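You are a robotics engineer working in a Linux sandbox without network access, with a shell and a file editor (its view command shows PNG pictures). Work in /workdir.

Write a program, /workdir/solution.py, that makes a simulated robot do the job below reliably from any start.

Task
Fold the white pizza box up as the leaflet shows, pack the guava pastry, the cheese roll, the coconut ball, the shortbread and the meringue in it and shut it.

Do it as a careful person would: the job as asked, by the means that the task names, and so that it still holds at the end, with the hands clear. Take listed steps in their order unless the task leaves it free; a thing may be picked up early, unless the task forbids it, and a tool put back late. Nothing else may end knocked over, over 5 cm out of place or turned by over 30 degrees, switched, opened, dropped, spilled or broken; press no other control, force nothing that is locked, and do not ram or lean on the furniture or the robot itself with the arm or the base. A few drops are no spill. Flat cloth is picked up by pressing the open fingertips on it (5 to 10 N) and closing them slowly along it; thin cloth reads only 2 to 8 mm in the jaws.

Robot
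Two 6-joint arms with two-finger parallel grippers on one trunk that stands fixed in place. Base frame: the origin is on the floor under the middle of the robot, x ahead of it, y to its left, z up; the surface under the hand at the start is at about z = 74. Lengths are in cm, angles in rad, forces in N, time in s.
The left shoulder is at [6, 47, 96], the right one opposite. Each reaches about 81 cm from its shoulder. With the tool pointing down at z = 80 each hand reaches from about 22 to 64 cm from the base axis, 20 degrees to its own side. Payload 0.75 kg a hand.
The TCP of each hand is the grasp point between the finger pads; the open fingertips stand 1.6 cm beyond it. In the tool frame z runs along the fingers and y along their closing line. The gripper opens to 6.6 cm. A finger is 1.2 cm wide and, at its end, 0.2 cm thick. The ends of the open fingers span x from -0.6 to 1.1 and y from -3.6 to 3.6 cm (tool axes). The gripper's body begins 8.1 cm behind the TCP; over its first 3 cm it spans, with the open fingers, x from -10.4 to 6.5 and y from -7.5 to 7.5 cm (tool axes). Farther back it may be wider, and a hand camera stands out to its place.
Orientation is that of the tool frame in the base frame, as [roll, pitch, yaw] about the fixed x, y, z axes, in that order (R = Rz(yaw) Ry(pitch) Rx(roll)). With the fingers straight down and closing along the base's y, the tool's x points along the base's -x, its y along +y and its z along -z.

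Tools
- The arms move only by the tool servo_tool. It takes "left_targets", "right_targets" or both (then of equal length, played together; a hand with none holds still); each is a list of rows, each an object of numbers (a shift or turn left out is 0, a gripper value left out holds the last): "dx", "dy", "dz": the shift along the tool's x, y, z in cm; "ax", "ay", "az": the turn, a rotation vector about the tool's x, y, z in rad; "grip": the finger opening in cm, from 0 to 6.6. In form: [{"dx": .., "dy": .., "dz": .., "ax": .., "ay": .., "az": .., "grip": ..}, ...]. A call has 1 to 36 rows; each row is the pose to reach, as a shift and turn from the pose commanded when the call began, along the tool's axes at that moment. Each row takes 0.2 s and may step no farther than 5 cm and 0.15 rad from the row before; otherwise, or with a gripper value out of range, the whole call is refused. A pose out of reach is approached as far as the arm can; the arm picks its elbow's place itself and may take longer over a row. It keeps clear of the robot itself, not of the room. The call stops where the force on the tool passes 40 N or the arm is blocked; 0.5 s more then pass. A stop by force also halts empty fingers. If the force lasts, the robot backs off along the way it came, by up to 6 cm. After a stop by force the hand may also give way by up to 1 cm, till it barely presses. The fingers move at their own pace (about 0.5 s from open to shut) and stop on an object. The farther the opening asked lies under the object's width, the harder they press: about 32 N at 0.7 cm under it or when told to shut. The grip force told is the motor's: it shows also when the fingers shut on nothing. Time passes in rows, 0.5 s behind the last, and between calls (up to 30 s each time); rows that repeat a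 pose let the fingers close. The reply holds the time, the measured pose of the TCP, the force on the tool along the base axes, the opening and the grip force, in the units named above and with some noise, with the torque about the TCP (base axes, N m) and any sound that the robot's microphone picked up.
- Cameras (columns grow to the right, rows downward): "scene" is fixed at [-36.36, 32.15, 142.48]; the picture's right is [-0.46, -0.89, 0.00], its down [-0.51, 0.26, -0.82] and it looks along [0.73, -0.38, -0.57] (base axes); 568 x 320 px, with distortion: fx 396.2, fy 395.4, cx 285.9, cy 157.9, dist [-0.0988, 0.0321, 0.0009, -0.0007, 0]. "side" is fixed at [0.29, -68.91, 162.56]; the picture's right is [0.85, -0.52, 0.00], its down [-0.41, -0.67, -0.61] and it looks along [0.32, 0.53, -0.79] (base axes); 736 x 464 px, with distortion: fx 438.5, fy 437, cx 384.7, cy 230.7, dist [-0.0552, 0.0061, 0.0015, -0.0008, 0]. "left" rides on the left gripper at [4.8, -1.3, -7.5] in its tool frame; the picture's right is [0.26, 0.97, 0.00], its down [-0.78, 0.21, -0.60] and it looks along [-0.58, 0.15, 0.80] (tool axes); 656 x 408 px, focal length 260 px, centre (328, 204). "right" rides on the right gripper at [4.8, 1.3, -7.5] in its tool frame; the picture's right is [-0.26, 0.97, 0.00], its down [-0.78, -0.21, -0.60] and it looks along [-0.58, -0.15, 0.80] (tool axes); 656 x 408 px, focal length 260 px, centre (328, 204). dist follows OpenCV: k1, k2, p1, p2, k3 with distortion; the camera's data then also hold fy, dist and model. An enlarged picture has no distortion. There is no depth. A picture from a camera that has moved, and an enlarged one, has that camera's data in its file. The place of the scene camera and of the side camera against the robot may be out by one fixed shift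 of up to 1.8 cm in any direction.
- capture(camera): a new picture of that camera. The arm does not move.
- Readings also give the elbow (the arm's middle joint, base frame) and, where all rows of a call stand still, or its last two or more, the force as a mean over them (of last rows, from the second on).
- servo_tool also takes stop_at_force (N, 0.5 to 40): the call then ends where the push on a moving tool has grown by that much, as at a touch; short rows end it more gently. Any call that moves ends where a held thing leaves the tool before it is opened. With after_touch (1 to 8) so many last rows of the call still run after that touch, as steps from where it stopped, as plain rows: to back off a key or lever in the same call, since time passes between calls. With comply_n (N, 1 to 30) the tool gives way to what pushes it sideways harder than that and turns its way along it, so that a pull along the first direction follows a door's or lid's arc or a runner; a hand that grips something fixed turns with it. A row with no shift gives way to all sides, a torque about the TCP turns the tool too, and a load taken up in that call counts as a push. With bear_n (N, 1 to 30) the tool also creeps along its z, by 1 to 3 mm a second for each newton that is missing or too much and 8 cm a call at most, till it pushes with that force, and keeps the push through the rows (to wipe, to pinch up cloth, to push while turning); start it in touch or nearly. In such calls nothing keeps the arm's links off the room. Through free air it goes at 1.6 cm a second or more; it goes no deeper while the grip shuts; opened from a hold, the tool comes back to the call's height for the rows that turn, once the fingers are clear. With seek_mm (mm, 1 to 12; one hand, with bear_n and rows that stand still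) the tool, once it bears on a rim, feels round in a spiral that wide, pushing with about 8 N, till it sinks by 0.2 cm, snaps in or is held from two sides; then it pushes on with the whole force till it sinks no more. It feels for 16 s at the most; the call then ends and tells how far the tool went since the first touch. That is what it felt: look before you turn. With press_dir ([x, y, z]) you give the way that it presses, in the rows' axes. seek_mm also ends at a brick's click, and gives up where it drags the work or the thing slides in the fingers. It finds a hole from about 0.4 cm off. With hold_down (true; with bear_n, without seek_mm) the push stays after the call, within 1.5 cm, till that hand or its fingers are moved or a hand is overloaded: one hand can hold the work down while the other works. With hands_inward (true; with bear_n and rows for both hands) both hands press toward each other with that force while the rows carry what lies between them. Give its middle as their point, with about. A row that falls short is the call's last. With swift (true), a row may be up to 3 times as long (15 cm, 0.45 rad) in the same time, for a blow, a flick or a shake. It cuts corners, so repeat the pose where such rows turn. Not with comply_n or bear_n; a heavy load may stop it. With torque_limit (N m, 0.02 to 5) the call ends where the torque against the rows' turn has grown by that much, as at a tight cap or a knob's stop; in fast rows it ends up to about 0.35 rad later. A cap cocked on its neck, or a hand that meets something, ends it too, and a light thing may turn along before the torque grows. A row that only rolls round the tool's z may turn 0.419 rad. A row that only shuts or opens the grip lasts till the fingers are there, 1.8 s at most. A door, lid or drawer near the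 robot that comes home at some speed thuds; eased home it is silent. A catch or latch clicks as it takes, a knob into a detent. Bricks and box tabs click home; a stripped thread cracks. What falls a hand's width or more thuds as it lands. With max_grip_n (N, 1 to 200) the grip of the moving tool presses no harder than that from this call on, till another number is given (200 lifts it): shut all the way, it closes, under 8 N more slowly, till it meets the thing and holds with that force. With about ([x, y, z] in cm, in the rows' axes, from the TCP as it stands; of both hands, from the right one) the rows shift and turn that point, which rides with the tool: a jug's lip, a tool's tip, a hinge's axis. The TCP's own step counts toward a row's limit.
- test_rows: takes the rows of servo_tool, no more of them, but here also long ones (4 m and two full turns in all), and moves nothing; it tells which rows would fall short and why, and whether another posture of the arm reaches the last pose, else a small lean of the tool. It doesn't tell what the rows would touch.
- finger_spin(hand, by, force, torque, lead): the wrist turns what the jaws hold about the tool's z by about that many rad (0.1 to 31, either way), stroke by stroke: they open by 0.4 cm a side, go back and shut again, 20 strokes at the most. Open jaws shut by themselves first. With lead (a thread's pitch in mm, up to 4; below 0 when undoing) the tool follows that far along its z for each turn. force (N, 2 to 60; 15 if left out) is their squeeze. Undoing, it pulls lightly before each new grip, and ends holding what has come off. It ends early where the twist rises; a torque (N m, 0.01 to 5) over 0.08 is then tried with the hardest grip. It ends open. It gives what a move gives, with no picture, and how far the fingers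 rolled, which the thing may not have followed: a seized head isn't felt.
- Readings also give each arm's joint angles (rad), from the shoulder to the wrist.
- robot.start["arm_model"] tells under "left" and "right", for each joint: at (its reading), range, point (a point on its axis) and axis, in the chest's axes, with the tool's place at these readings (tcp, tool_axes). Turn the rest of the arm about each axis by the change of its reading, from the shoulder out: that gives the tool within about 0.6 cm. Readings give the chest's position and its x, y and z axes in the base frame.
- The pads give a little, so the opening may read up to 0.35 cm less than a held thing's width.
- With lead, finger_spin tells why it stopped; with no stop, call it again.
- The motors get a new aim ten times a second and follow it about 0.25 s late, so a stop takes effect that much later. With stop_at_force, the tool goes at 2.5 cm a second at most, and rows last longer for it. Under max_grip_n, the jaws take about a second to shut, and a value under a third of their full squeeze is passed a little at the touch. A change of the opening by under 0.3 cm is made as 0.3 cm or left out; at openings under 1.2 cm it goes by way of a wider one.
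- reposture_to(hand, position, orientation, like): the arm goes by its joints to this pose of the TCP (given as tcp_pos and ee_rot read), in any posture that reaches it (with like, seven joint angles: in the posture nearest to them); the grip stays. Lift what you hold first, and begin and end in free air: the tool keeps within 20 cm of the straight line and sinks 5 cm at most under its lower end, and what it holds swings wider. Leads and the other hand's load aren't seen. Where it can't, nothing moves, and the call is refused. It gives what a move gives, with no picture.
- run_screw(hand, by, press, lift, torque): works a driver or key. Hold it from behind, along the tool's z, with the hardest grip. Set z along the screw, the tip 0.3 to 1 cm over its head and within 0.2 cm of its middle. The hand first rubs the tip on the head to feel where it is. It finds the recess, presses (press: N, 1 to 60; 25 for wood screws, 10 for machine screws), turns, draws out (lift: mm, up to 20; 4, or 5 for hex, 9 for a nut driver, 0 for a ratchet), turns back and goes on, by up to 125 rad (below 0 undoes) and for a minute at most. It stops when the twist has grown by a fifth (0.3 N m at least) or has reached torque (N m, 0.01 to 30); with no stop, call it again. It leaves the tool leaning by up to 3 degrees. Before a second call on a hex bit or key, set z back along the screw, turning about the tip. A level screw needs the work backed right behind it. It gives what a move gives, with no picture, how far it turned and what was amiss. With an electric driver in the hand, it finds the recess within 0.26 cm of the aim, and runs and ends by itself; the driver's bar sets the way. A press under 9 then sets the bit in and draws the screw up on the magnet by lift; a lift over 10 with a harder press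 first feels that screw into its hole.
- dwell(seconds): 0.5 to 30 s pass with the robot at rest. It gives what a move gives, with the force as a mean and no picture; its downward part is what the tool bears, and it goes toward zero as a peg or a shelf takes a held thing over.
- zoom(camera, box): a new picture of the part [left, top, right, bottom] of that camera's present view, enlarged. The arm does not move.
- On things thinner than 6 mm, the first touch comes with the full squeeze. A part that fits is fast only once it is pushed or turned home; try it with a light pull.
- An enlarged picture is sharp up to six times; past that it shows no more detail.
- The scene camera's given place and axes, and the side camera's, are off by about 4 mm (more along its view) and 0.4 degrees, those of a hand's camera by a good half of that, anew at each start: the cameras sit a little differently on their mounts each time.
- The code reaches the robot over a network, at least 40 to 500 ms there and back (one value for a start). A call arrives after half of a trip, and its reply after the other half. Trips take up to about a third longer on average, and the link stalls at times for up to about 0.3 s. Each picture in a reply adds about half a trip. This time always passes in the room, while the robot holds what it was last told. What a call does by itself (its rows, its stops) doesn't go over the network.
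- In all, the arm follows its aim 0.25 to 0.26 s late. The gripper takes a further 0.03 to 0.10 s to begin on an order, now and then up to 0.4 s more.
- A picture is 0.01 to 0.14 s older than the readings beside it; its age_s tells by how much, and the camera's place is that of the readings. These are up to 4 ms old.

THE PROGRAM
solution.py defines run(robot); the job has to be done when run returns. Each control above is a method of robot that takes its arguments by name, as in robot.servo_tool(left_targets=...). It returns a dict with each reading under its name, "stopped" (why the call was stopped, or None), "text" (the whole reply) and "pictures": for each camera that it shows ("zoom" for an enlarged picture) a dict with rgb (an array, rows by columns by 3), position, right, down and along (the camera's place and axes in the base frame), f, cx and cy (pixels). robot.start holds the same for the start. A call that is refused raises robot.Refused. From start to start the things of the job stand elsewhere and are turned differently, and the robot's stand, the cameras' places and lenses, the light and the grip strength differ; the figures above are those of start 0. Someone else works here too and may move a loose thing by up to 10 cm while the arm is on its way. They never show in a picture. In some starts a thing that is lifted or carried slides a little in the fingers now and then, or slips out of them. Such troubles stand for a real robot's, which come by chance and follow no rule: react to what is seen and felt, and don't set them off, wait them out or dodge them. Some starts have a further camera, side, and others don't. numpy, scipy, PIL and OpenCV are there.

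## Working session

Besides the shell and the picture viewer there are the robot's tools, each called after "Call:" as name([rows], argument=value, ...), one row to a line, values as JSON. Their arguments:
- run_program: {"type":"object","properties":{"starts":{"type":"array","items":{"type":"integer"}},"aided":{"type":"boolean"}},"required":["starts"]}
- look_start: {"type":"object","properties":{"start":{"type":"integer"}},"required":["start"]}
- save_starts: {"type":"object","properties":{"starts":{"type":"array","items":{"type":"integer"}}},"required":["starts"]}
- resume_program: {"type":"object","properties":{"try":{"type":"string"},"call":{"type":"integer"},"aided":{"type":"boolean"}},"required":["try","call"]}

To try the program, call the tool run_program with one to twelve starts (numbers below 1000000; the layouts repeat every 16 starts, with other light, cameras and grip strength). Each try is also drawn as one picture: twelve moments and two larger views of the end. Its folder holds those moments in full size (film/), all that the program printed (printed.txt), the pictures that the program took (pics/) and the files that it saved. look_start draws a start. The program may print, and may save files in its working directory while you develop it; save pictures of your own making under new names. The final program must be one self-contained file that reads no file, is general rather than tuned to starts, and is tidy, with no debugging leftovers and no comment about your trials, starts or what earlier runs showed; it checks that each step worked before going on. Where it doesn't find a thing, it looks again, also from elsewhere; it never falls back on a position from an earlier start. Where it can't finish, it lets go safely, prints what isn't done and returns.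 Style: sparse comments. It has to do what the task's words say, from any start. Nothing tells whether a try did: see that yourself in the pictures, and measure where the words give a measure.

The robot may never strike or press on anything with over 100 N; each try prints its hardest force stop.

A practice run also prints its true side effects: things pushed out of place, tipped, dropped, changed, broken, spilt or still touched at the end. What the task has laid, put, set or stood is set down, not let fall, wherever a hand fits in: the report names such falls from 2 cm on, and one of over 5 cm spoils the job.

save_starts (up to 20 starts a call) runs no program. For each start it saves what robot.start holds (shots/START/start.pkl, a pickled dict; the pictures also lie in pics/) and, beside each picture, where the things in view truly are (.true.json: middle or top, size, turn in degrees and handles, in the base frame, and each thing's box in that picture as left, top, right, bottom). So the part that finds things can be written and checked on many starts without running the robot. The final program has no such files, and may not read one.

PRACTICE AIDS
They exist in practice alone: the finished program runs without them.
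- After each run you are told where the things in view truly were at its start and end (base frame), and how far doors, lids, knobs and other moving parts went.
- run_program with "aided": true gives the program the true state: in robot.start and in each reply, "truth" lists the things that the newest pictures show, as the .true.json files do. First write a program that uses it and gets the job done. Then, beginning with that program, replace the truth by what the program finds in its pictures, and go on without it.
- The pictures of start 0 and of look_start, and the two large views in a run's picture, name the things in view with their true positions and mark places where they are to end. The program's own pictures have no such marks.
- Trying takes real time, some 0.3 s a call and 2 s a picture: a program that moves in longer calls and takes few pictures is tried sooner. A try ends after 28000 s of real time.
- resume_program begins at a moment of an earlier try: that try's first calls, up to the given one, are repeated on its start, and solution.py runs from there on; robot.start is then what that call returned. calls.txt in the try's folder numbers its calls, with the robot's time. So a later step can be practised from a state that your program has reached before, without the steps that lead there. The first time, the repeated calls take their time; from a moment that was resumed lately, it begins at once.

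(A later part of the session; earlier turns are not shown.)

```bash
cd /workdir; ls -la exp dev bak* .git 2>/dev/null | head -70; cat exp/pry4.py exp/pry5.py; for r in runs/040* runs/041* runs/042*; do echo $r; grep -E 'TRIAL' $r/log.txt | cut -c1-150; done
```

```text
dev:
total 5884
drwxr-xr-x 3 agent agent    4096 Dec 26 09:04 .
drwxr-xr-x 8 agent agent    4096 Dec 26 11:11 ..
drwxr-xr-x 2 agent agent    4096 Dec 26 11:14 __pycache__
-rw-r--r-- 1 agent agent    1005 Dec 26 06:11 an1.py
-rw-r--r-- 1 agent agent    2112 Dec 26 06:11 an2.py
-rw-r--r-- 1 agent agent     987 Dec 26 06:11 an3.py
-rw-r--r-- 1 agent agent     555 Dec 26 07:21 an4.py
-rw-r--r-- 1 agent agent    4861 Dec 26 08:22 arm.py
-rw-r--r-- 1 agent agent    1466 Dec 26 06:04 base0.py
-rw-r--r-- 1 agent agent    7859 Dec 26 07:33 dbg.py
-rw-r--r-- 1 agent agent    2600 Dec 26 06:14 fingerfit.py
-rw-r--r-- 1 agent agent    2048 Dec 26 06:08 fit0.py
-rw-r--r-- 1 agent agent   12675 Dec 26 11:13 fold.py
-rw-r--r-- 1 agent agent   11910 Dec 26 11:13 hands.py
-rw-r--r-- 1 agent agent     116 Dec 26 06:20 last.sh
-rw-r--r-- 1 agent agent    1457 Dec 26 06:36 lay.py
-rw-r--r-- 1 agent agent    8027 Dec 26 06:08 model.py
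-rw-r--r-- 1 agent agent 5864528 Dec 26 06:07 mosaic.npy
-rw-r--r-- 1 agent agent   14252 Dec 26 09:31 rig.py
-rw-r--r-- 1 agent agent    5398 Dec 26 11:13 roll.py
-rw-r--r-- 1 agent agent    2487 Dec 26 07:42 scene.py
-rw-r--r-- 1 agent agent    1025 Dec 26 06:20 sheet.py
-rw-r--r-- 1 agent agent   12733 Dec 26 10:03 sim.py
-rw-r--r-- 1 agent agent    1683 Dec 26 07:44 tracing.py
-rw-r--r-- 1 agent agent    1480 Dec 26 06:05 util.py

exp:
total 132
drwxr-xr-x 3 agent agent 4096 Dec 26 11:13 .
drwxr-xr-x 8 agent agent 4096 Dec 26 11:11 ..
drwxr-xr-x 2 agent agent 4096 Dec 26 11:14 __pycache__
-rw-r--r-- 1 agent agent 1540 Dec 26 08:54 crush.py
-rw-r--r-- 1 agent agent 1457 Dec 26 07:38 ear.py
-rw-r--r-- 1 agent agent  878 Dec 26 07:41 find.py
-rw-r--r-- 1 agent agent 1007 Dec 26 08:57 hold.py
-rw-r--r-- 1 agent agent 3454 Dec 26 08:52 ideal.py
-rw-r--r-- 1 agent agent  495 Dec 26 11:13 leanmap.py
-rw-r--r-- 1 agent agent  543 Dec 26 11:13 leanmap2.py
-rw-r--r-- 1 agent agent 1207 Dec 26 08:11 pry2.py
-rw-r--r-- 1 agent agent 1917 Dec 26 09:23 pry3.py
-rw-r--r-- 1 agent agent 2024 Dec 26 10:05 pry4.py
-rw-r--r-- 1 agent agent 2447 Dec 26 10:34 pry5.py
-rw-r--r-- 1 agent agent 1413 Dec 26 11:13 pry6.py
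-rw-r--r-- 1 agent agent 2726 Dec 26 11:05 pry7.py
-rw-r--r-- 1 agent agent  607 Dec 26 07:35 reach.py
-rw-r--r-- 1 agent agent 1067 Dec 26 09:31 relook.py
-rw-r--r-- 1 agent agent 2131 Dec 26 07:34 roll.py
-rw-r--r-- 1 agent agent 2116 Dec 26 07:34 roll2.py
-rw-r--r-- 1 agent agent 2283 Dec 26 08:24 roll3.py
-rw-r--r-- 1 agent agent 2023 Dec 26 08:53 roll4.py
-rw-r--r-- 1 agent agent  449 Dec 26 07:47 t1.py
-rw-r--r-- 1 agent agent  435 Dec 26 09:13 t10.py
-rw-r--r-- 1 agent agent  717 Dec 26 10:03 t11.py
-rw-r--r-- 1 agent agent  705 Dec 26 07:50 t2.py
-rw-r--r-- 1 agent agent  317 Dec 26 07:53 t3.py
-rw-r--r-- 1 agent agent  932 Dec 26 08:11 t4.py
-rw-r--r-- 1 agent agent  684 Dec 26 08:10 t5.py
-rw-r--r-- 1 agent agent  474 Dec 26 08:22 t6.py
-rw-r--r-- 1 agent agent  379 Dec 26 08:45 t7.py
-rw-r--r-- 1 agent agent  527 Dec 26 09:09 t8.py
-rw-r--r-- 1 agent agent  938 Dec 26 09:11 t9.py
from roll import *
from dbg import log,tfolds
class Test(Roller):
    def trial(self,name,G=11,tilts=(0,2,4,6,8.5,11,14,18,22,26,30,34),short=0):
        arm=self.arms['right']
        self.hop('right',self.lookout(name),WIDE,7); self.see(drift=1)
        S=self.stance(name); reach=span(self.chain(name)); out=[]
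        def rec():
            T=inv(self.box())@arm.pose(); tips=apply(T,[[0,s*arm.opening/2,0] for s in(1,-1)]); u=(tips-S.point)@S.way; o=u.argmax(); tf=tfolds(self.reply["truth"])
            out.append(f'[{u[1-o]:.2f},{tips[1-o,2]:.2f} {u[o]:.2f},{tips[o,2]:.2f} w{arm.opening:.2f}/{self.reply["right_grip_force"]:.0f} f{tf.get(name,99):.0f}'+(f'+{tf.get("inner",99):.0f}' if name=='top' else '')+']')
        d,tilt,share=(short or WIDE-0.45-reach),-2.2,0.5
        w0=reach+d+0.45
        self.move('right',[S(d,tilt,w0,lift=k) for k in(6,1.2,.15)]+[S(d,tilt,w0,down=20,share=share)],1.5)
        w=reach+d
        self.move('right',[S(d,tilt,w-.5,down=20,inward=3,share=share)]*3,max_grip_n=200); rec()
        d,w=S.depth(arm),arm.opening
        self.move('right',[S(d,tilt,w,down=22,inward=4,share=share,grip=w-1.5)]*2,max_grip_n=G); rec()
        w,d=arm.opening,S.depth(arm)
        self.move('right',[S(d,t,w-(t-tilt)*(t+tilt)/3000,down=22,inward=4,grip=max(0,w-2.2)) for t in tilts],1.0,0.12); rec()
        self.step_off(S,[S(d,tilts[-1]*.6,min(WIDE,arm.opening+1),down=14),S(d,0,WIDE,down=14)],d); rec()
        log('TRIAL',name,G,len(tilts),*out)
        a=tfolds(self.reply['truth'])
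        for n in FLAPS[name][2]: self.expect(n,a.get(n,0),3)
    def go(self):
        self.survey()
        names=('side+','wing+','flap','wing-','side-','top')
        self.make_room(BENCH,lambda b:[('right',Stance(b,*FLAPS[n][:2])(1,-3,WIDE,lift=h)[0]) for n in names for h in(0,7)])
        quick=(0,2.5,5,8,12,17,23,29,35)
        self.trial('side+',11); self.trial('wing+',11,quick); self.trial('flap',8.5); self.trial('wing-',14,quick); self.trial('side-',14)
        self.trial('top',11,short=0.05)
from roll import *
from dbg import log,tfolds,tbox
SETS=[(12,22,4),(12,29,8),(15,30,8),(9,28,10),(12,29,4)]
class Test(Roller):
    def trial(self,name,G,P,I,stages=((0,2,4,6,8.5),(11,14),(17,20,23),(26,30))):
        arm=self.arms['right']
        def needs(box):
            S=self.stance(name,box); first=S(1.5,-2,WIDE)
            return [('right',first[0]),('right',raised(first[0],7)),('right',S(2,20,5.5)[0]),('right',S(2,32,5)[0])]
        if not self.make_room(BENCH,needs): return log('TRIAL no room',name)
        self.stand_over('right',lambda:self.lookout(name))
        S=self.stance(name); reach=span(self.chain(name)); out=[]; b0=tbox(self.reply['truth'])
        def rec():
            T=inv(self.box())@arm.pose(); tips=apply(T,[[0,s*arm.opening/2,0] for s in(1,-1)]); u=(tips-S.point)@S.way; o=u.argmax(); tf=tfolds(self.reply["truth"]); b=tbox(self.reply['truth'])
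            m=(b[0][:2]-b0[0][:2])@(self.box()[:3,:3]@S.way)[:2] if b and b0 else 9; F=self.box()[:3,:3].T@arm.force
            out.append(f'[{u[1-o]:.2f} z{tips[o,2]:.2f} w{arm.opening:.2f} m{m:.1f} F{F@S.way:.0f},{F[2]:.0f} f{tf.get(name,99):.0f}'+('!' if self.reply['stopped'] else '')+']')
        d,tilt,share=WIDE-0.45-reach,-2.2,0.5
        self.move('right',[S(d,tilt,WIDE,lift=k) for k in(6,1.2,.15)]+[S(d,tilt,WIDE,down=20,share=share)],1.5)
        w=reach+d
        self.move('right',[S(d,tilt,w-.5,down=20,inward=3,share=share)]*3,max_grip_n=200)
        d,w=S.depth(arm),arm.opening
        self.move('right',[S(d,tilt,w,down=22,inward=4,share=share,grip=w-1.5)]*3,max_grip_n=G); rec()
        w,d=arm.opening,S.depth(arm)
        for ts in stages:
            ok=self.move('right',[S(d,t,w-(t-tilt)*(t+tilt)/3000,down=P,inward=I,grip=max(0,w-1.5)) for t in ts],1.0,0.12); rec()
            if arm.opening<w-1.2 or not ok: break
        d=S.depth(arm)
        self.step_off(S,[S(d,ts[-1]*.6,min(WIDE,arm.opening+1),down=14),S(d,0,WIDE,down=14)],d)
        a=tfolds(self.reply['truth'])
        log('TRIAL',name,G,P,I,*out,'rest',round(a.get(name,99)))
        self.expect(name,a.get(name,0),3); self.hop('right',self.lookout(name),WIDE,7); self.see(drift=1.5)
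    def go(self):
        self.survey()
        k=int(abs(self.robot.start['right_tcp_pos'][0]*100))
        for i,n in enumerate(('side+','wing+','flap','wing-','side-')):
            try: self.trial(n,*SETS[(k+i)%5])
            except OutOfReach as e: log('TRIAL',n,e); self.let_go()
runs/040_start15
TRIAL side+ 12 29 8 [-1.49 z0.13 w6.05 m-0.2 F9,29 f1] [-1.52 z1.17 w5.98 m-0.2 F15,32 f14] [-1.51 z1.70 w5.94 m-0.2 F16,30 f21] [-1.50 z2.56 w5.81 m-
TRIAL wing+ 15 30 8 [-1.90 z0.14 w6.09 m0.2 F-5,30 f0] [-1.97 z1.25 w6.01 m0.2 F12,27 f16] [-1.93 z1.49 w4.77 m0.2 F2,34 f2] rest 2
TRIAL flap 9 28 10 [-2.07 z0.11 w6.29 m0.1 F7,30 f0] [-2.70 z1.19 w6.20 m-0.5 F10,24 f16] [-2.70 z1.78 w6.12 m-0.5 F9,27 f25] [-2.66 z2.64 w5.90 m-0.5
TRIAL wing- 12 29 4 [-1.29 z0.10 w5.37 m0.0 F1,7 f1] [-1.27 z1.10 w5.24 m0.0 F10,32 f16] [-1.27 z1.63 w5.17 m0.0 F8,27 f23] [-1.26 z2.35 w5.04 m0.0 F7
TRIAL side- 12 22 4 [-1.17 z-0.01 w5.59 m-0.2 F6,33 f0] [-1.11 z1.05 w5.52 m-0.3 F9,26 f13] [-1.15 z1.60 w5.48 m-0.3 F8,29 f19] [-1.15 z2.41 w5.39 m-0
runs/040_start18
TRIAL side+ 12 29 8 [-1.54 z-0.05 w6.10 m-0.3 F-0,26 f1] [-1.59 z1.04 w6.02 m-0.3 F17,23 f14] [-1.74 z1.58 w5.98 m-0.4 F15,24 f21] [-1.73 z2.47 w5.86 
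TRIAL wing+ 15 30 8 [-2.28 z-0.08 w6.02 m-0.2 F10,24 f2] [-2.41 z1.01 w5.93 m-0.3 F14,23 f17] [-2.43 z1.16 w4.49 m-0.3 F5,27 f2] rest 2
TRIAL flap 9 28 10 [-1.88 z-0.10 w6.05 m0.1 F6,26 f0] [-2.83 z0.94 w5.95 m-0.9 F8,16 f15] [-2.86 z1.50 w5.88 m-0.9 F7,19 f23] [-2.87 z2.36 w5.66 m-0.9
TRIAL wing- 12 29 4 [-1.84 z-0.03 w5.88 m-0.1 F-0,13 f0] [-1.79 z0.86 w4.49 m0.0 F2,21 f0] rest 0
TRIAL no room side-
runs/040_start2
TRIAL side+ 12 29 4 [-1.32 z-0.14 w5.91 m-0.1 F4,23 f1] [-1.33 z0.98 w5.85 m-0.2 F12,22 f14] [-1.33 z1.20 w4.59 m-0.2 F5,27 f0] rest 0
TRIAL wing+ 12 22 4 [-2.26 z-0.11 w5.97 m-0.2 F9,21 f2] [-2.44 z0.99 w5.88 m-0.2 F8,14 f17] [-2.37 z1.17 w4.44 m-0.2 F3,15 f2] rest 2
TRIAL flap 12 29 8 [-1.98 z-0.10 w6.00 m0.0 F5,23 f0] [-2.31 z0.95 w5.94 m-0.3 F10,20 f16] [-2.44 z1.56 w5.85 m-0.5 F8,19 f24] [-2.44 z2.36 w5.64 m-0.
TRIAL wing- 15 30 8 [-1.76 z0.04 w5.55 m-0.1 F3,34 f1] [-1.77 z1.07 w5.49 m-0.1 F9,31 f16] [-1.76 z1.60 w5.40 m-0.1 F10,30 f24] [-1.75 z2.35 w5.22 m-0
TRIAL no room side-
runs/040_start6
TRIAL side+ 12 22 4 [-1.29 z-0.01 w6.05 m0.0 F-3,24 f0] [-1.30 z1.13 w5.98 m0.0 F8,20 f14] [-1.22 z1.33 w4.42 m0.1 F-2,22 f1] rest 1
TRIAL wing+ 12 29 8 [-1.99 z0.01 w6.02 m0.0 F-2,25 f1] [-1.99 z1.18 w5.92 m0.0 F16,22 f17] [-2.02 z1.74 w5.81 m0.0 F13,24 f24] [-2.00 z2.08 w4.39 m0.0
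TRIAL flap 15 30 8 [-2.09 z-0.08 w6.26 m0.1 F7,24 f0] [-2.45 z1.06 w6.15 m-0.3 F11,21 f17] [-2.42 z1.67 w6.05 m-0.3 F9,20 f26] [-2.45 z2.52 w5.83 m-0.
TRIAL wing- 9 28 10 [-1.49 z0.02 w5.51 m-0.1 F-1,6 f0] [-1.47 z1.02 w5.34 m-0.1 F11,22 f15] [-1.47 z1.53 w5.29 m-0.1 F11,19 f23] [-1.51 z2.30 w5.13 m-
TRIAL side- 12 29 4 [-1.31 z-0.02 w5.98 m-0.0 F4,27 f1] [-1.32 z1.11 w5.93 m-0.0 F11,30 f14] [-1.32 z1.66 w5.87 m-0.0 F9,28 f21] [-1.32 z2.51 w5.75 m-
runs/040_start8
TRIAL side+ 9 28 10 [-1.47 z0.09 w6.10 m-0.1 F-2,26 f1] [-1.51 z1.13 w6.03 m-0.1 F17,26 f14] [-1.60 z1.75 w5.97 m-0.3 F15,29 f21] [-1.69 z2.62 w5.83 m
TRIAL wing+ 12 29 4 [-2.00 z0.06 w5.92 m-0.1 F-3,26 f0] [-1.99 z1.16 w5.82 m-0.1 F9,29 f15] [-1.99 z1.33 w4.36 m-0.1 F-0,35 f1] rest 1
TRIAL flap 12 22 4 [-2.10 z0.03 w6.18 m0.0 F6,25 f0] [-2.08 z1.18 w6.08 m0.0 F7,19 f17] [-1.99 z1.44 w4.80 m0.0 F4,16 f3] rest 3
TRIAL wing- 12 29 8 [-2.01 z-0.01 w5.98 m-0.1 F5,26 f1] [-1.93 z0.88 w4.38 m0.0 F2,15 f0] rest 0
TRIAL side- 15 30 8 [-0.73 z-0.08 w5.56 m0.2 F1,11 f0] [-0.64 z1.00 w5.42 m0.2 F9,22 f13] [-0.64 z1.50 w5.37 m0.1 F9,22 f20] [-0.30 z1.85 w4.10 m-0.3 
runs/041_start2
TRIAL side+ 6.5 lean 0 [w6.12 f1] [w5.40 f59] rest [27] moved [-0.8   0.1  -0.02]
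TRIAL wing+ 8.5 lean -15 [w6.00 f1] [w3.00 f4] rest [4] moved [-0.1   0.3  -0.03]
TRIAL flap 6.5 lean 0 [w5.88 f0] [w4.77 f66] rest [32] moved [ 0.7   0.8  -0.02]
TRIAL wing- 8.5 lean 0 [w6.27 f0!] rest [0] moved [-0.2  -0.3  -0.02]
TRIAL side- 6.5 lean 0 [w6.00 f-0] [w5.31 f59] rest [24] moved [1.1 0.2 0. ]
TRIAL top 5 lean 0 [w6.12 f1+-0] [w5.61 f41+15] rest [16, 0] moved [ 0.1 -0.1  0. ]
runs/041_start5
TRIAL side+ 6.5 lean -15 [w5.95 f0] [w3.15 f0] rest [0] moved [-0.2   0.   -0.02]
TRIAL wing+ 8.5 lean -15 [w5.93 f0] [w2.85 f0] rest [0] moved [-0.3   0.   -0.02]
TRIAL flap 6.5 lean 0 [w6.19 f1] [w3.31 f4] rest [4] moved [0.3 0.9 0. ]
TRIAL wing- 8.5 lean 0 [w5.95 f0] [w3.14 f0] rest [0] moved [ 0.1   0.   -0.02]
TRIAL side- 6.5 lean 0 [w5.89 f-0] [w3.14 f1] rest [1] moved [-0.1  0.   0. ]
TRIAL top 5 lean 0 [w5.93 f1+-0] [w5.47 f40+15] rest [17, 0] moved [ 0.3  -0.4   0.02]
runs/041_start6
TRIAL side+ 6.5 lean -15 [w6.14 f0] [w3.01 f16] rest [15] moved [-0.5  0.1  0. ]
TRIAL wing+ right hand: [ 51.1 -51.3  76. ]
TRIAL flap 6.5 lean 0 [w6.27 f0] [w5.00 f72] rest [35] moved [ 0.7   0.9  -0.02]
TRIAL wing- 8.5 lean 0 [w5.81 f1] [w4.73 f67] rest [32] moved [0.3  0.   0.02]
TRIAL side- 6.5 lean 0 [w6.17 f1] [w5.46 f59] rest [27] moved [0.6  0.2  0.02]
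TRIAL top 5 lean 0 [w6.10 f1+0] [w5.61 f42+15] rest [17, 0] moved [ 0.1 -0.3  0. ]
runs/041_start8
TRIAL side+ 6.5 lean -15 [w5.96 f0] [w3.04 f6] rest [6] moved [-0.3   0.2  -0.02]
TRIAL wing+ right hand: [ 52.1 -50.4  75.9]
TRIAL flap 6.5 lean 0 [w6.20 f0] [w4.98 f71] rest [34] moved [ 0.5   0.7  -0.02]
TRIAL wing- 8.5 lean 0 [w5.90 f0] [w3.21 f12] rest [12] moved [ 0.  -0.1  0. ]
TRIAL side- 6.5 lean 0 [w5.91 f1] [w2.99 f0] rest [0] moved [-0.2  -0.1   0.02]
TRIAL top 5 lean 0 [w6.03 f1+-0] [w5.60 f42+14] rest [17, 0] moved [ 0.1  -0.3   0.02]
runs/042_start21
TRIAL side+ 8.5 2.2 lean -15 [w6.00 f1] [w5.28 f58] rest 21.5
TRIAL wing+ right hand: [ 50.9 -52.8  75.8]
TRIAL flap 8.5 2.2 lean 0 [w6.08 f1] [w4.88 f71] rest 33.5
TRIAL wing- 8.5 2.2 lean 0 [w5.96 f0] [w4.80 f69] rest 32.4
TRIAL side- 8.5 2.2 lean 0 [w5.96 f0] [w5.28 f58] rest 25.8
runs/042_start3
TRIAL side+ 8.5 2.2 lean -15 [w5.97 f1] [w3.10 f5] rest 4.8
TRIAL wing+ 8.5 2.2 lean -15 [w6.02 f0] [w3.16 f3] rest 3.1
TRIAL flap 8.5 2.2 lean 0 [w6.13 f1] [w3.29 f6] rest 6.1
TRIAL wing- 8.5 2.2 lean 0 [w5.91 f1] [w3.19 f0] rest 0.1
TRIAL wing- 8.5 3.4 lean 0 [w5.64 f0!] rest 0.5
TRIAL wing- 8.5 1.2 lean 0 [w5.56 f0] [w2.75 f1] rest 1.3
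TRIAL wing- 12 2.6 lean 0 [w5.72 f3!] rest 1.2
TRIAL wing- 5 2.6 lean 0 [w5.72 f2!] rest 1.2
TRIAL no room side-
runs/042_start5
TRIAL side+ 8.5 2.2 lean -15 [w5.87 f0] [w2.93 f5] rest 4.6
TRIAL wing+ right hand: [ 51.6 -52.3  75.9]
TRIAL flap 8.5 2.2 lean 0 [w5.99 f0] [w2.96 f6] rest 5.5
TRIAL wing- 8.5 2.2 lean 0 [w5.91 f0] [w3.27 f0] rest 0.2
TRIAL wing- 8.5 3.4 lean 0 [w5.60 f0!] rest 0.2
TRIAL wing- 8.5 1.2 lean 0 [w3.88 f0] rest 0.3
TRIAL wing- 12 2.6 lean 0 [w5.83 f0] [w3.19 f0] rest 0.2
TRIAL wing- 5 2.6 lean 0 [w6.12 f0] [w3.25 f0] rest 0.2
TRIAL side- 8.5 2.2 lean 0 [w6.57 f0!] rest 0.2
TRIAL side- 8.5 3.4 lean 0 [w6.59 f0] rest 0.2
TRIAL side- 8.5 1.2 lean 0 [w6.17 f0] [w6.57 f0!] rest 0.5
TRIAL side- 12 2.6 lean 0 [w6.12 f0] [w4.52 f41] rest 24.7
runs/042_start8
TRIAL side+ 8.5 2.2 lean -15 [w5.69 f1] [w2.74 f6] rest 5.5
TRIAL wing+ right hand: [ 52.3 -53.2  75.4]
TRIAL flap 8.5 2.2 lean 0 [w5.12 f-0] [w2.29 f0] rest 0.2
TRIAL flap 8.5 3.4 lean 0 [w5.07 f0] [w4.38 f58] rest 21.3
TRIAL wing- 8.5 2.2 lean 0 [w6.03 f0!] rest 0.3
TRIAL wing- 8.5 3.4 lean 0 [w6.59 f0!] rest 0.3
TRIAL wing- 8.5 1.2 lean 0 [w5.75 f1] [w2.86 f2] rest 2.4
TRIAL wing- 12 2.6 lean 0 [w5.79 f2] [w4.55 f69] rest 33.1
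TRIAL side- 8.5 2.2 lean 0 [w6.09 f1] [w5.37 f60] rest 25.0
```

```bash
cd /workdir; cat exp/pry7.py; for r in runs/043*; do echo $r; grep -vE '^   ' $r/log.txt | cut -c1-420; done; for r in runs/039*; do echo $r; grep TRIAL $r/log.txt | cut -c1-200; done
```

```text
from roll import *
from dbg import log,tfolds,tbox
class Test(Roller):
    def trial(self,name,G=8.5,dip=2.2,D=27,I=10,pics=()):
        arm=self.arms['right']
        def needs(box):
            S=self.stance(name,box); first=S(1.5,-2,WIDE)
            return [('right',first[0]),('right',raised(first[0],7))]+[('right',S(2,t,5)[0]) for t in(17,22)]
        if not self.make_room(BENCH,needs): return log('TRIAL no room',name)
        self.stand_over('right',lambda:self.lookout(name))
        S=Stance(self.box(),*FLAPS[name][:2]); reach=span(self.chain(name)); b0=tbox(self.reply['truth'])
        log('TRIAL',name,G,dip,D,I,'q',arm.q.round(2),'band',np.degrees(arm.band).round(2))
        def rec(tag):
            T=inv(self.box())@arm.pose(); tips=apply(T,[[0,s*arm.opening/2,0] for s in(1,-1)]); u=(tips-S.point)@S.way; o=u.argmax(); th=tfolds(self.reply["truth"]).get(name,99); b=tbox(self.reply['truth'])
            m=(b[0][:2]-b0[0][:2])@(self.box()[:3,:3]@S.way)[:2] if b and b0 else 9; R=self.box()[:3,:3].T; F=R@arm.force; M=R@np.array(self.reply['right_ft_torque'])
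            side=np.cross(S.way,UP); e=R@self.error('right')[3:]
            log(f' {tag:5} in{u[1-o]-m:.2f},{tips[1-o,2]:.2f} out{u[o]-m:.2f},{tips[o,2]:.2f} s{(tips[o]-S.point)@side:.2f} slip{tips[o,2]-reach*np.sin(np.radians(th)):.2f} w{arm.opening:.2f}/{self.reply["right_grip_force"]:.0f} m{m:.1f} F{F@S.way:.0f},{F@side:.0f},{F[2]:.0f} M{M@side:.2f} e{np.degrees(e@side):.1f},{np.degrees(e@S.way):.1f},{np.degrees(e[2]):.1f} f{th:.1f}'+('!' if self.reply['stopped'] else ''))
        d,tilt,share=WIDE-0.45-reach,-dip,0.5
        self.move('right',[S(d,tilt,WIDE,lift=k) for k in(6,1.2,.15)]+[S(d,tilt,WIDE,down=18,share=share)],1.5); rec('press')
        w=reach+d
        self.move('right',[S(d,tilt,w-.5,down=18,inward=3,share=share)]*3,max_grip_n=200); rec('hard')
        d,w=S.depth(arm),arm.opening
        self.move('right',[S(d,tilt,w,down=20,inward=5,share=share,grip=w-1.9)]*3,max_grip_n=G); rec('soft')
        w,d=arm.opening,S.depth(arm)
        for t in(0,2,4,6,8,10,12,14,16,18,20):
            ok=self.move('right',[S(d,t,w-(t-tilt)*(t+tilt)/2600,down=D,inward=I,grip=max(0,w-1.9))],1.0,0.12); rec(str(t))
            if t in pics: self.robot.zoom(camera='right',box=[60,60,600,400])
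            if arm.opening<w-1.2 or not ok: break
        d=S.depth(arm)
        self.step_off(S,[S(d,t*.6,min(WIDE,arm.opening+1),down=14),S(d,0,WIDE,down=14)],d)
        a=tfolds(self.reply['truth']); log(' rest',a.get(name,99))
        self.expect(name,a.get(name,0),3); self.hop('right',self.lookout(name),WIDE,7); self.see(drift=1.5)
    def go(self):
        self.survey()
        for n in('flap','wing-'): self.trial(n,pics=(0,8))
runs/043_start21
begin 11:06:35
TRIAL flap 8.5 2.2 27 10 q [-0.39  0.37  1.85  0.08  0.94 -0.49] band [0.12 0.48 0.45 0.06 0.06 0.1 ]
 press in-2.51,0.25 out4.05,-0.06 s-0.03 slip-0.04 w6.56/0 m0.0 F-3,4,24 M0.76 e-0.5,0.1,0.4 f-0.3
 hard  in-1.72,0.20 out4.03,-0.01 s-0.02 slip0.01 w5.76/2 m-0.1 F8,-3,15 M0.59 e0.2,0.3,0.1 f-0.2
 soft  in-0.62,0.15 out4.05,-0.03 s-0.02 slip-0.01 w4.68/4 m-0.6 F6,3,23 M0.70 e0.1,0.3,0.4 f-0.2
 0     in-0.02,0.03 out4.06,0.01 s-0.02 slip-0.01 w4.08/8 m-0.8 F17,-4,32 M-0.55 e-0.3,0.2,0.0 f0.2
 2     in-0.10,0.05 out3.98,0.11 s-0.05 slip0.01 w4.08/8 m-1.5 F12,-5,22 M-0.40 e-1.1,0.1,-0.0 f1.4
 4     in-0.05,0.02 out4.02,0.24 s-0.00 slip-0.03 w4.08/8 m-1.6 F13,-5,21 M-0.45 e-0.9,0.1,-0.0 f3.8
 6     in-0.06,0.07 out4.00,0.42 s-0.04 slip0.01 w4.08/8 m-1.6 F13,-4,23 M-0.47 e-1.0,0.2,-0.1 f5.7
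 8     in-0.08,0.08 out3.97,0.55 s0.01 slip0.01 w4.08/8 m-1.7 F12,-4,21 M-0.43 e-1.3,0.0,-0.3 f7.5
 10    in-0.08,0.10 out2.69,0.52 s-0.09 slip0.47 w2.80/0 m-1.7 F8,-3,22 M-0.20 e-1.3,-0.1,0.1 f0.7
 rest 0.7
TRIAL wing- 8.5 2.2 27 10 q [-0.21 -0.06  2.46  0.06  0.73 -1.88] band [0.16 0.54 0.42 0.06 0.1  0.06]
 press in-1.94,0.18 out4.62,-0.03 s0.48 slip-0.05 w6.56/0 m0.0 F3,0,19 M-0.51 e0.3,-0.7,0.3 f0.2
 hard  in-1.86,0.18 out4.10,0.04 s0.43 slip-0.05 w5.96/9 m0.0 F15,2,25 M-0.72 e0.9,-0.8,0.3 f1.3
 soft  in-1.90,0.21 out4.02,0.03 s0.43 slip-0.02 w5.92/9 m0.0 F-1,-1,6 M-0.08 e0.4,-0.7,0.3 f0.7
 0     in-1.95,0.18 out3.97,0.22 s0.42 slip-0.07 w5.92/8 m0.0 F13,0,19 M-0.66 e0.4,-0.5,0.3 f4.0
 2     in-1.86,0.17 out4.05,0.41 s0.43 slip-0.07 w5.92/8 m-0.1 F13,1,21 M-0.77 e0.4,-0.5,0.4 f6.9
 4     in-1.85,0.17 out4.01,0.62 s0.41 slip-0.09 w5.88/7 m-0.1 F14,2,21 M-0.80 e0.4,-0.5,0.4 f10.0
 6     in-1.90,0.18 out3.95,0.81 s0.37 slip-0.08 w5.88/8 m-0.2 F10,3,17 M-0.76 e0.2,-0.6,0.4 f12.6
 8     in-1.90,0.18 out3.88,0.99 s0.36 slip-0.08 w5.84/6 m-0.2 F12,1,17 M-0.73 e0.0,-0.4,0.5 f15.3
 10    in-1.94,0.19 out3.81,1.22 s0.36 slip-0.08 w5.84/6 m-0.2 F10,3,14 M-0.67 e0.1,-0.4,0.5 f18.5
 12    in-1.97,0.20 out3.70,1.41 s0.35 slip-0.08 w5.80/10 m-0.2 F9,3,16 M-0.48 e0.0,-0.3,0.6 f21.4
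 14    in-1.95,0.20 out3.63,1.60 s0.34 slip-0.08 w5.76/8 m-0.2 F11,2,19 M-0.67 e0.1,-0.5,0.5 f24.4
 16    in-1.93,0.20 out3.56,1.78 s0.36 slip-0.09 w5.72/7 m-0.2 F12,2,19 M-0.65 e0.0,-0.4,0.5 f27.3
 18    in-1.94,0.20 out3.46,1.95 s0.35 slip-0.10 w5.68/6 m-0.2 F12,2,16 M-0.58 e-0.1,-0.5,0.4 f30.2
 20    in-1.96,0.21 out3.34,2.14 s0.34 slip-0.10 w5.64/9 m-0.2 F11,2,18 M-0.50 e-0.0,-0.4,0.5 f33.3
 rest 12.4
end 11:08:50 135 cpu 3
runs/043_start5
begin 11:06:36
TRIAL flap 8.5 2.2 27 10 q [-0.38  0.37  1.86  0.07  0.92 -0.48] band [0.26 0.45 0.46 0.12 0.17 0.29]
 press in-2.29,0.04 out4.27,-0.28 s0.01 slip-0.28 w6.57/0 m0.0 F-1,0,23 M0.39 e-0.5,-0.2,0.4 f0.0
 hard  in-2.06,0.05 out4.00,-0.23 s0.11 slip-0.29 w6.06/13 m-0.2 F7,-1,15 M-0.19 e-0.4,-0.1,-0.1 f0.9
 soft  in-1.97,0.04 out4.08,-0.23 s0.11 slip-0.29 w6.06/10 m-0.3 F10,-2,22 M-0.51 e-0.4,-0.1,-0.1 f0.8
 0     in-1.97,0.03 out4.07,-0.04 s0.10 slip-0.31 w6.04/11 m-0.3 F15,-0,34 M-1.03 e-0.6,-0.4,-0.1 f3.8
 2     in-2.02,0.04 out4.01,0.16 s0.03 slip-0.31 w6.04/10 m-0.7 F14,-4,23 M-0.77 e-0.9,-0.2,-0.0 f6.5
 4     in-1.93,0.06 out4.08,0.34 s0.02 slip-0.31 w6.02/9 m-0.8 F13,-3,24 M-0.81 e-1.3,-0.1,-0.0 f9.0
 6     in-1.95,0.08 out4.03,0.61 s0.01 slip-0.29 w6.00/8 m-0.8 F14,-4,23 M-0.78 e-1.0,-0.1,-0.0 f12.5
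 8     in-1.96,0.08 out3.99,0.78 s0.03 slip-0.30 w5.99/8 m-0.8 F14,-2,24 M-0.81 e-1.3,-0.1,-0.0 f15.0
 10    in-2.04,0.09 out3.86,1.04 s-0.01 slip-0.31 w5.97/7 m-0.8 F12,-3,23 M-0.54 e-0.8,-0.3,-0.1 f18.9
 12    in-1.93,0.10 out3.89,1.22 s0.02 slip-0.30 w5.93/10 m-0.9 F12,-1,23 M-0.48 e-1.1,-0.2,-0.1 f21.6
 14    in-1.96,0.11 out3.78,1.44 s-0.01 slip-0.30 w5.89/8 m-0.9 F12,-3,24 M-0.66 e-1.0,-0.2,-0.1 f24.8
 16    in-1.95,0.14 out3.71,1.64 s-0.03 slip-0.28 w5.85/7 m-0.9 F12,-3,23 M-0.57 e-1.2,-0.2,-0.1 f27.6
 18    in-1.99,0.11 out3.57,1.80 s0.00 slip-0.33 w5.81/6 m-0.9 F12,-4,24 M-0.52 e-1.1,-0.2,-0.1 f30.9
 20    in-2.01,0.12 out3.43,2.00 s-0.01 slip-0.31 w5.76/9 m-0.9 F10,-1,26 M-0.53 e-1.0,-0.3,-0.3 f33.9
 rest 12.7
TRIAL wing- 8.5 2.2 27 10 q [-0.26 -0.05  2.44  0.06  0.74 -1.92] band [0.34 0.56 0.51 0.06 0.18 0.23]
 press in-2.08,0.15 out4.48,-0.10 s0.44 slip-0.13 w6.57/0 m0.0 F-1,-0,23 M-0.45 e0.0,-0.6,0.7 f0.4
 hard  in-1.99,0.16 out4.10,0.02 s0.43 slip-0.10 w6.10/13 m0.0 F15,-0,27 M-0.64 e0.9,-0.9,0.5 f1.7
 soft  in-1.99,0.17 out4.11,-0.04 s0.47 slip-0.09 w6.10/10 m-0.1 F3,-0,13 M-0.27 e0.2,-0.8,0.5 f0.7
 0     in-2.03,0.17 out4.07,0.16 s0.45 slip-0.11 w6.10/10 m-0.1 F16,1,25 M-0.78 e-0.0,-0.8,0.5 f3.8
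 2     in-1.94,0.14 out4.12,0.38 s0.46 slip-0.13 w6.06/9 m-0.2 F14,2,25 M-0.88 e0.2,-0.9,0.5 f7.2
 4     in-1.97,0.15 out4.07,0.59 s0.43 slip-0.12 w6.06/8 m-0.3 F13,3,23 M-0.84 e0.2,-0.5,0.4 f10.1
 6     in-1.90,0.15 out4.11,0.81 s0.42 slip-0.12 w6.04/8 m-0.4 F13,2,21 M-0.86 e0.2,-0.3,0.5 f13.2
 8     in-1.90,0.14 out4.06,0.99 s0.43 slip-0.08 w6.02/8 m-0.4 F12,-0,19 M-0.83 e0.1,-0.5,0.4 f15.2
 10    in-1.87,0.20 out2.40,0.88 s0.39 slip0.86 w4.33/0 m-0.3 F3,0,9 M-0.29 e-0.9,-0.1,0.9 f0.3
 rest 0.3
end 11:09:06 150 cpu 3
runs/039_start2
TRIAL side+ 11 12 [-1.36,0.11 4.63,-0.11 w6.00/14 f1] [-1.39,0.11 4.61,-0.11 w6.00/14 f1] [-1.48,0.24 1.75,2.31 w3.84/0 f16] [-1.56,6.93 5.04,6.88 w6.60/0 f16]
TRIAL wing+ 11 9 [-2.10,0.09 3.80,-0.11 w5.91/8 f2] [-2.11,0.09 3.80,-0.11 w5.91/9 f1] [-2.19,0.31 0.78,2.29 w3.57/0 f0] [-2.02,7.10 4.55,7.10 w6.57/0 f0]
TRIAL flap 8.5 12 [-1.91,0.18 3.97,-0.08 w5.88/8 f0] [-1.90,0.16 3.97,-0.09 w5.88/8 f0] [-2.20,0.25 0.82,2.20 w3.60/0 f1] [-1.86,7.35 4.53,7.32 w6.39/0 f1]
TRIAL wing- 14 9 [-2.04,7.17 4.35,7.08 w6.39/0 f0] [-1.62,7.15 3.96,7.08 w5.58/0 f0] [-1.20,7.11 3.60,7.04 w4.80/0 f0] [-0.96,6.43 5.44,7.89 w6.57/0 f0]
TRIAL side- 14 12 [-2.39,7.94 4.17,7.93 w6.57/0 f0] [-1.82,7.95 3.64,7.89 w5.46/0 f0] [-1.33,6.62 3.32,6.62 w4.65/0 f0] [-1.82,6.49 4.42,8.64 w6.60/0 f0]
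TRIAL top 11 12 [0.04,0.21 5.28,-0.00 w5.25/13 f1+0] [0.03,0.19 5.27,-0.07 w5.25/13 f1+-0] [0.37,0.35 4.36,3.06 w4.83/9 f18+20] [-0.09,6.99 6.36,6.91 w6.45/0 f4+4]
runs/039_start3
TRIAL side+ 11 12 [-1.42,0.12 4.46,-0.11 w5.89/10 f1] [-1.41,0.10 4.48,-0.12 w5.89/10 f1] [-1.70,0.37 1.29,2.30 w3.56/0 f0] [-1.50,7.00 5.09,6.95 w6.59/0 f0]
runs/039_start5
TRIAL side+ 11 12 [-1.36,0.18 4.64,-0.01 w6.00/13 f2] [-1.34,0.17 4.65,-0.06 w6.00/13 f1] [-1.51,0.35 1.60,2.36 w3.70/0 f3] [-1.43,6.80 5.12,6.70 w6.55/0 f3]
runs/039_start8
TRIAL side+ 11 12 [-1.42,0.30 4.62,0.08 w6.05/9 f1] [-1.37,0.31 4.68,0.09 w6.05/12 f0] [-1.40,0.44 1.88,2.56 w3.90/0 f0] [-1.39,6.98 5.17,6.96 w6.56/0 f0]
```

```bash
cd /workdir; for r in runs/037*; do echo $r; grep -E '^(close|tilt|up|pinch)' $r/log.txt | sed -E 's/ t[0-9]+ r / /; s/box\([^)]*\)//; s/ e\([^)]*\)//' | awk '{print}' | cut -c1-130 | head -16; done
```

```text
runs/037_start11
close     #17 (9.6 0.2 0.2) (15.9 0.2 -0.0) F(2 -3 23) w6.26/13  
tilt      #18 (9.6 0.2 0.3) (15.6 0.2 1.7) F(11 4 19) w6.12/10  side+=22
tilt      #19 (9.7 0.1 0.3) (12.6 0.1 1.9) F(2 1 17) w3.35/0  side+=14
up        #20 (9.4 0.1 6.7) (16.0 0.1 6.6) F(-1 0 -4) w6.59/0  side+=14
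close     #24 (9.4 -0.0 0.2) (15.7 -0.0 0.1) F(10 3 24) w6.34/7  side+=14
tilt      #25 (9.2 -0.0 0.3) (14.6 -0.1 2.6) F(10 3 13) w5.83/6  side+=49
tilt      #26 (9.0 -0.0 0.4) (12.3 -0.1 4.0) F(6 -0 19) w4.90/6  side+=82
up        #27 (9.2 0.1 7.2) (15.8 0.1 7.2) F(0 1 -4) w6.59/0  side+=40
up        #32 (8.4 0.0 7.2) (15.0 0.1 7.2) F(-1 -1 -5) w6.59/0  side+=73
up        #37 (7.0 -0.1 7.4) (13.5 -0.1 7.4) F(-1 -0 -5) w6.59/0  side+=82 fear+=-6 bear+=-6
close     #42 (-16.4 -0.3 -0.1) (-9.8 -0.3 0.2) F(1 -1 9) w6.59/0  side+=82 right hand out of reach, approached as far as the arm 
up        #43 (-16.5 -0.5 6.8) (-9.9 -0.5 6.8) F(-0 -1 -4) w6.59/0  side+=82
close     #46 (-16.5 -0.1 0.0) (-9.9 -0.1 0.3) F(2 1 4) w6.59/0  side+=82 right hand out of reach, approached as far as the arm ca
up        #48 (-16.7 -0.3 6.3) (-10.1 -0.3 6.5) F(-1 -0 -5) w6.59/0  side+=82
close     #51 (-16.5 -0.2 0.1) (-9.9 -0.2 0.3) F(0 1 3) w6.59/0  side+=82 right hand out of reach, approached as far as the arm ca
up        #53 (-16.6 0.0 6.8) (-10.0 0.0 7.0) F(-0 -1 -4) w6.59/0  side+=82
runs/037_start3
close     #17 (9.7 0.0 0.1) (15.7 0.0 -0.1) F(5 -0 25) w5.97/10  
tilt      #18 (9.6 -0.0 0.3) (15.2 -0.1 1.6) F(9 2 17) w5.83/10  side+=20
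tilt      #19 (9.6 0.0 0.4) (12.5 -0.0 1.9) F(2 2 15) w3.29/0  side+=4
up        #20 (9.5 0.0 6.9) (16.1 0.0 6.9) F(0 0 -3) w6.59/0  side+=4
close     #25 (9.6 -0.1 0.1) (15.5 -0.0 -0.1) F(9 0 22) w5.94/10  side+=5
tilt      #26 (9.4 -0.0 0.3) (14.9 -0.1 1.6) F(9 1 14) w5.67/9  side+=25
tilt      #27 (9.3 -0.1 0.4) (12.0 -0.2 1.9) F(2 0 9) w3.13/0  side+=10
up        #28 (9.3 0.0 7.3) (15.8 0.0 7.2) F(0 1 -4) w6.59/0  side+=10
close     #32 (9.5 -0.1 0.2) (15.8 -0.0 0.0) F(7 1 24) w6.26/6  side+=11
tilt      #33 (9.5 -0.0 0.4) (14.6 -0.2 2.7) F(9 2 15) w5.59/5  side+=45
tilt      #34 (9.6 -0.2 0.5) (12.5 -0.3 3.7) F(7 0 13) w4.35/6  side+=60
up        #35 (9.5 0.0 7.3) (16.1 0.0 7.3) F(0 0 -4) w6.59/0  side+=27
close     #39 (8.9 -0.0 0.1) (15.0 0.0 -0.0) F(7 1 28) w6.13/5  side+=29
tilt      #40 (9.0 -0.0 0.4) (12.3 -0.1 1.8) F(-0 1 21) w3.59/2  side+=88
up        #41 (8.9 0.0 7.2) (15.5 -0.0 7.2) F(-0 1 -3) w6.59/0  side+=43
up        #45 (8.3 -0.1 7.2) (14.9 -0.1 7.2) F(-0 -0 -4) w6.59/0  side+=70
runs/037_start5
close     #17 (9.8 0.0 0.2) (15.8 0.1 -0.1) F(-1 -2 25) w6.06/12  
tilt      #18 (9.9 0.1 0.3) (13.3 0.0 1.0) F(-0 -1 23) w3.48/0  
up        #19 (9.6 0.1 6.7) (16.2 0.1 6.7) F(0 0 -4) w6.57/0  
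close     #24 (9.7 -0.1 0.2) (15.6 -0.0 -0.0) F(8 0 25) w5.91/10  
tilt      #25 (9.6 -0.1 0.3) (15.2 -0.1 1.6) F(10 1 15) w5.78/9  side+=20
tilt      #26 (9.7 0.0 0.4) (12.6 -0.1 2.0) F(6 2 14) w3.33/0  side+=4
up        #27 (9.7 -0.1 7.2) (16.3 -0.1 7.1) F(-1 0 -4) w6.57/0  side+=4
close     #32 (9.7 -0.1 0.2) (15.6 -0.1 -0.0) F(11 -0 28) w5.93/10  side+=5
tilt      #33 (9.4 -0.1 0.3) (15.0 -0.1 1.6) F(11 1 14) w5.78/10  side+=25
tilt      #34 (9.2 -0.0 0.4) (12.2 -0.1 2.0) F(4 1 11) w3.36/0  side+=9
up        #35 (9.4 0.0 7.2) (16.0 0.0 7.2) F(-1 1 -4) w6.59/0  side+=9
close     #39 (9.3 -0.1 0.2) (15.8 -0.1 0.0) F(10 2 24) w6.52/8  side+=9
tilt      #40 (9.0 -0.1 0.4) (14.1 -0.3 2.6) F(9 0 12) w5.62/5  side+=41
tilt      #41 (8.9 -0.3 0.5) (11.9 -0.3 3.8) F(8 2 18) w4.48/4  side+=54
up        #42 (9.0 0.0 7.3) (15.5 0.0 7.3) F(-1 -0 -4) w6.46/0  side+=22
close     #46 (9.0 0.1 0.2) (15.3 0.1 0.1) F(5 0 22) w6.35/7  side+=23
runs/037_start8
close     #22 (9.7 0.1 0.3) (15.8 0.0 0.1) F(1 -2 27) w6.13/11  
tilt      #23 (9.6 0.0 0.3) (15.4 -0.1 1.8) F(9 2 21) w6.00/12  side+=21
tilt      #24 (9.6 -0.0 0.5) (12.6 -0.1 2.1) F(-1 -0 20) w3.42/0  side+=6
up        #25 (9.6 -0.1 6.7) (16.2 -0.1 6.7) F(2 -0 -4) w6.60/0  side+=6
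close     #30 (9.3 0.0 0.3) (15.2 0.0 0.0) F(8 0 20) w5.96/10  side+=6
tilt      #31 (9.3 -0.1 0.4) (14.2 -0.2 1.6) F(7 1 13) w5.12/8  side+=26
tilt      #32 (9.1 -0.1 0.5) (13.1 -0.3 2.8) F(10 2 14) w4.65/5  side+=40
tilt      #33 (8.8 -0.2 0.4) (11.9 -0.3 3.8) F(6 0 21) w4.56/4  side+=56
up        #34 (9.0 0.1 7.4) (15.6 0.1 7.4) F(1 1 -4) w6.60/0  side+=24
close     #38 (9.1 -0.1 0.2) (15.3 -0.1 0.1) F(9 1 24) w6.20/6  side+=24
tilt      #39 (9.0 -0.1 0.4) (13.6 -0.3 2.5) F(5 -1 15) w5.11/5  side+=67
tilt      #40 (8.8 -0.2 0.4) (10.4 -0.2 2.1) F(4 0 15) w2.42/0  side+=121
up        #41 (9.0 0.2 7.5) (15.5 0.2 7.5) F(2 0 -4) w6.56/0  side+=63
up        #46 (7.2 -0.1 7.3) (13.8 -0.1 7.3) F(1 1 -4) w6.59/0  side+=83 fear+=-11 bear+=-11
close     #59 (-16.0 0.0 -0.0) (-10.4 -0.0 0.2) F(2 1 12) w5.63/11  side+=83
tilt      #60 (-15.7 0.1 1.6) (-10.5 0.1 0.2) F(-8 -2 22) w5.45/12  side-=19 side+=83
```

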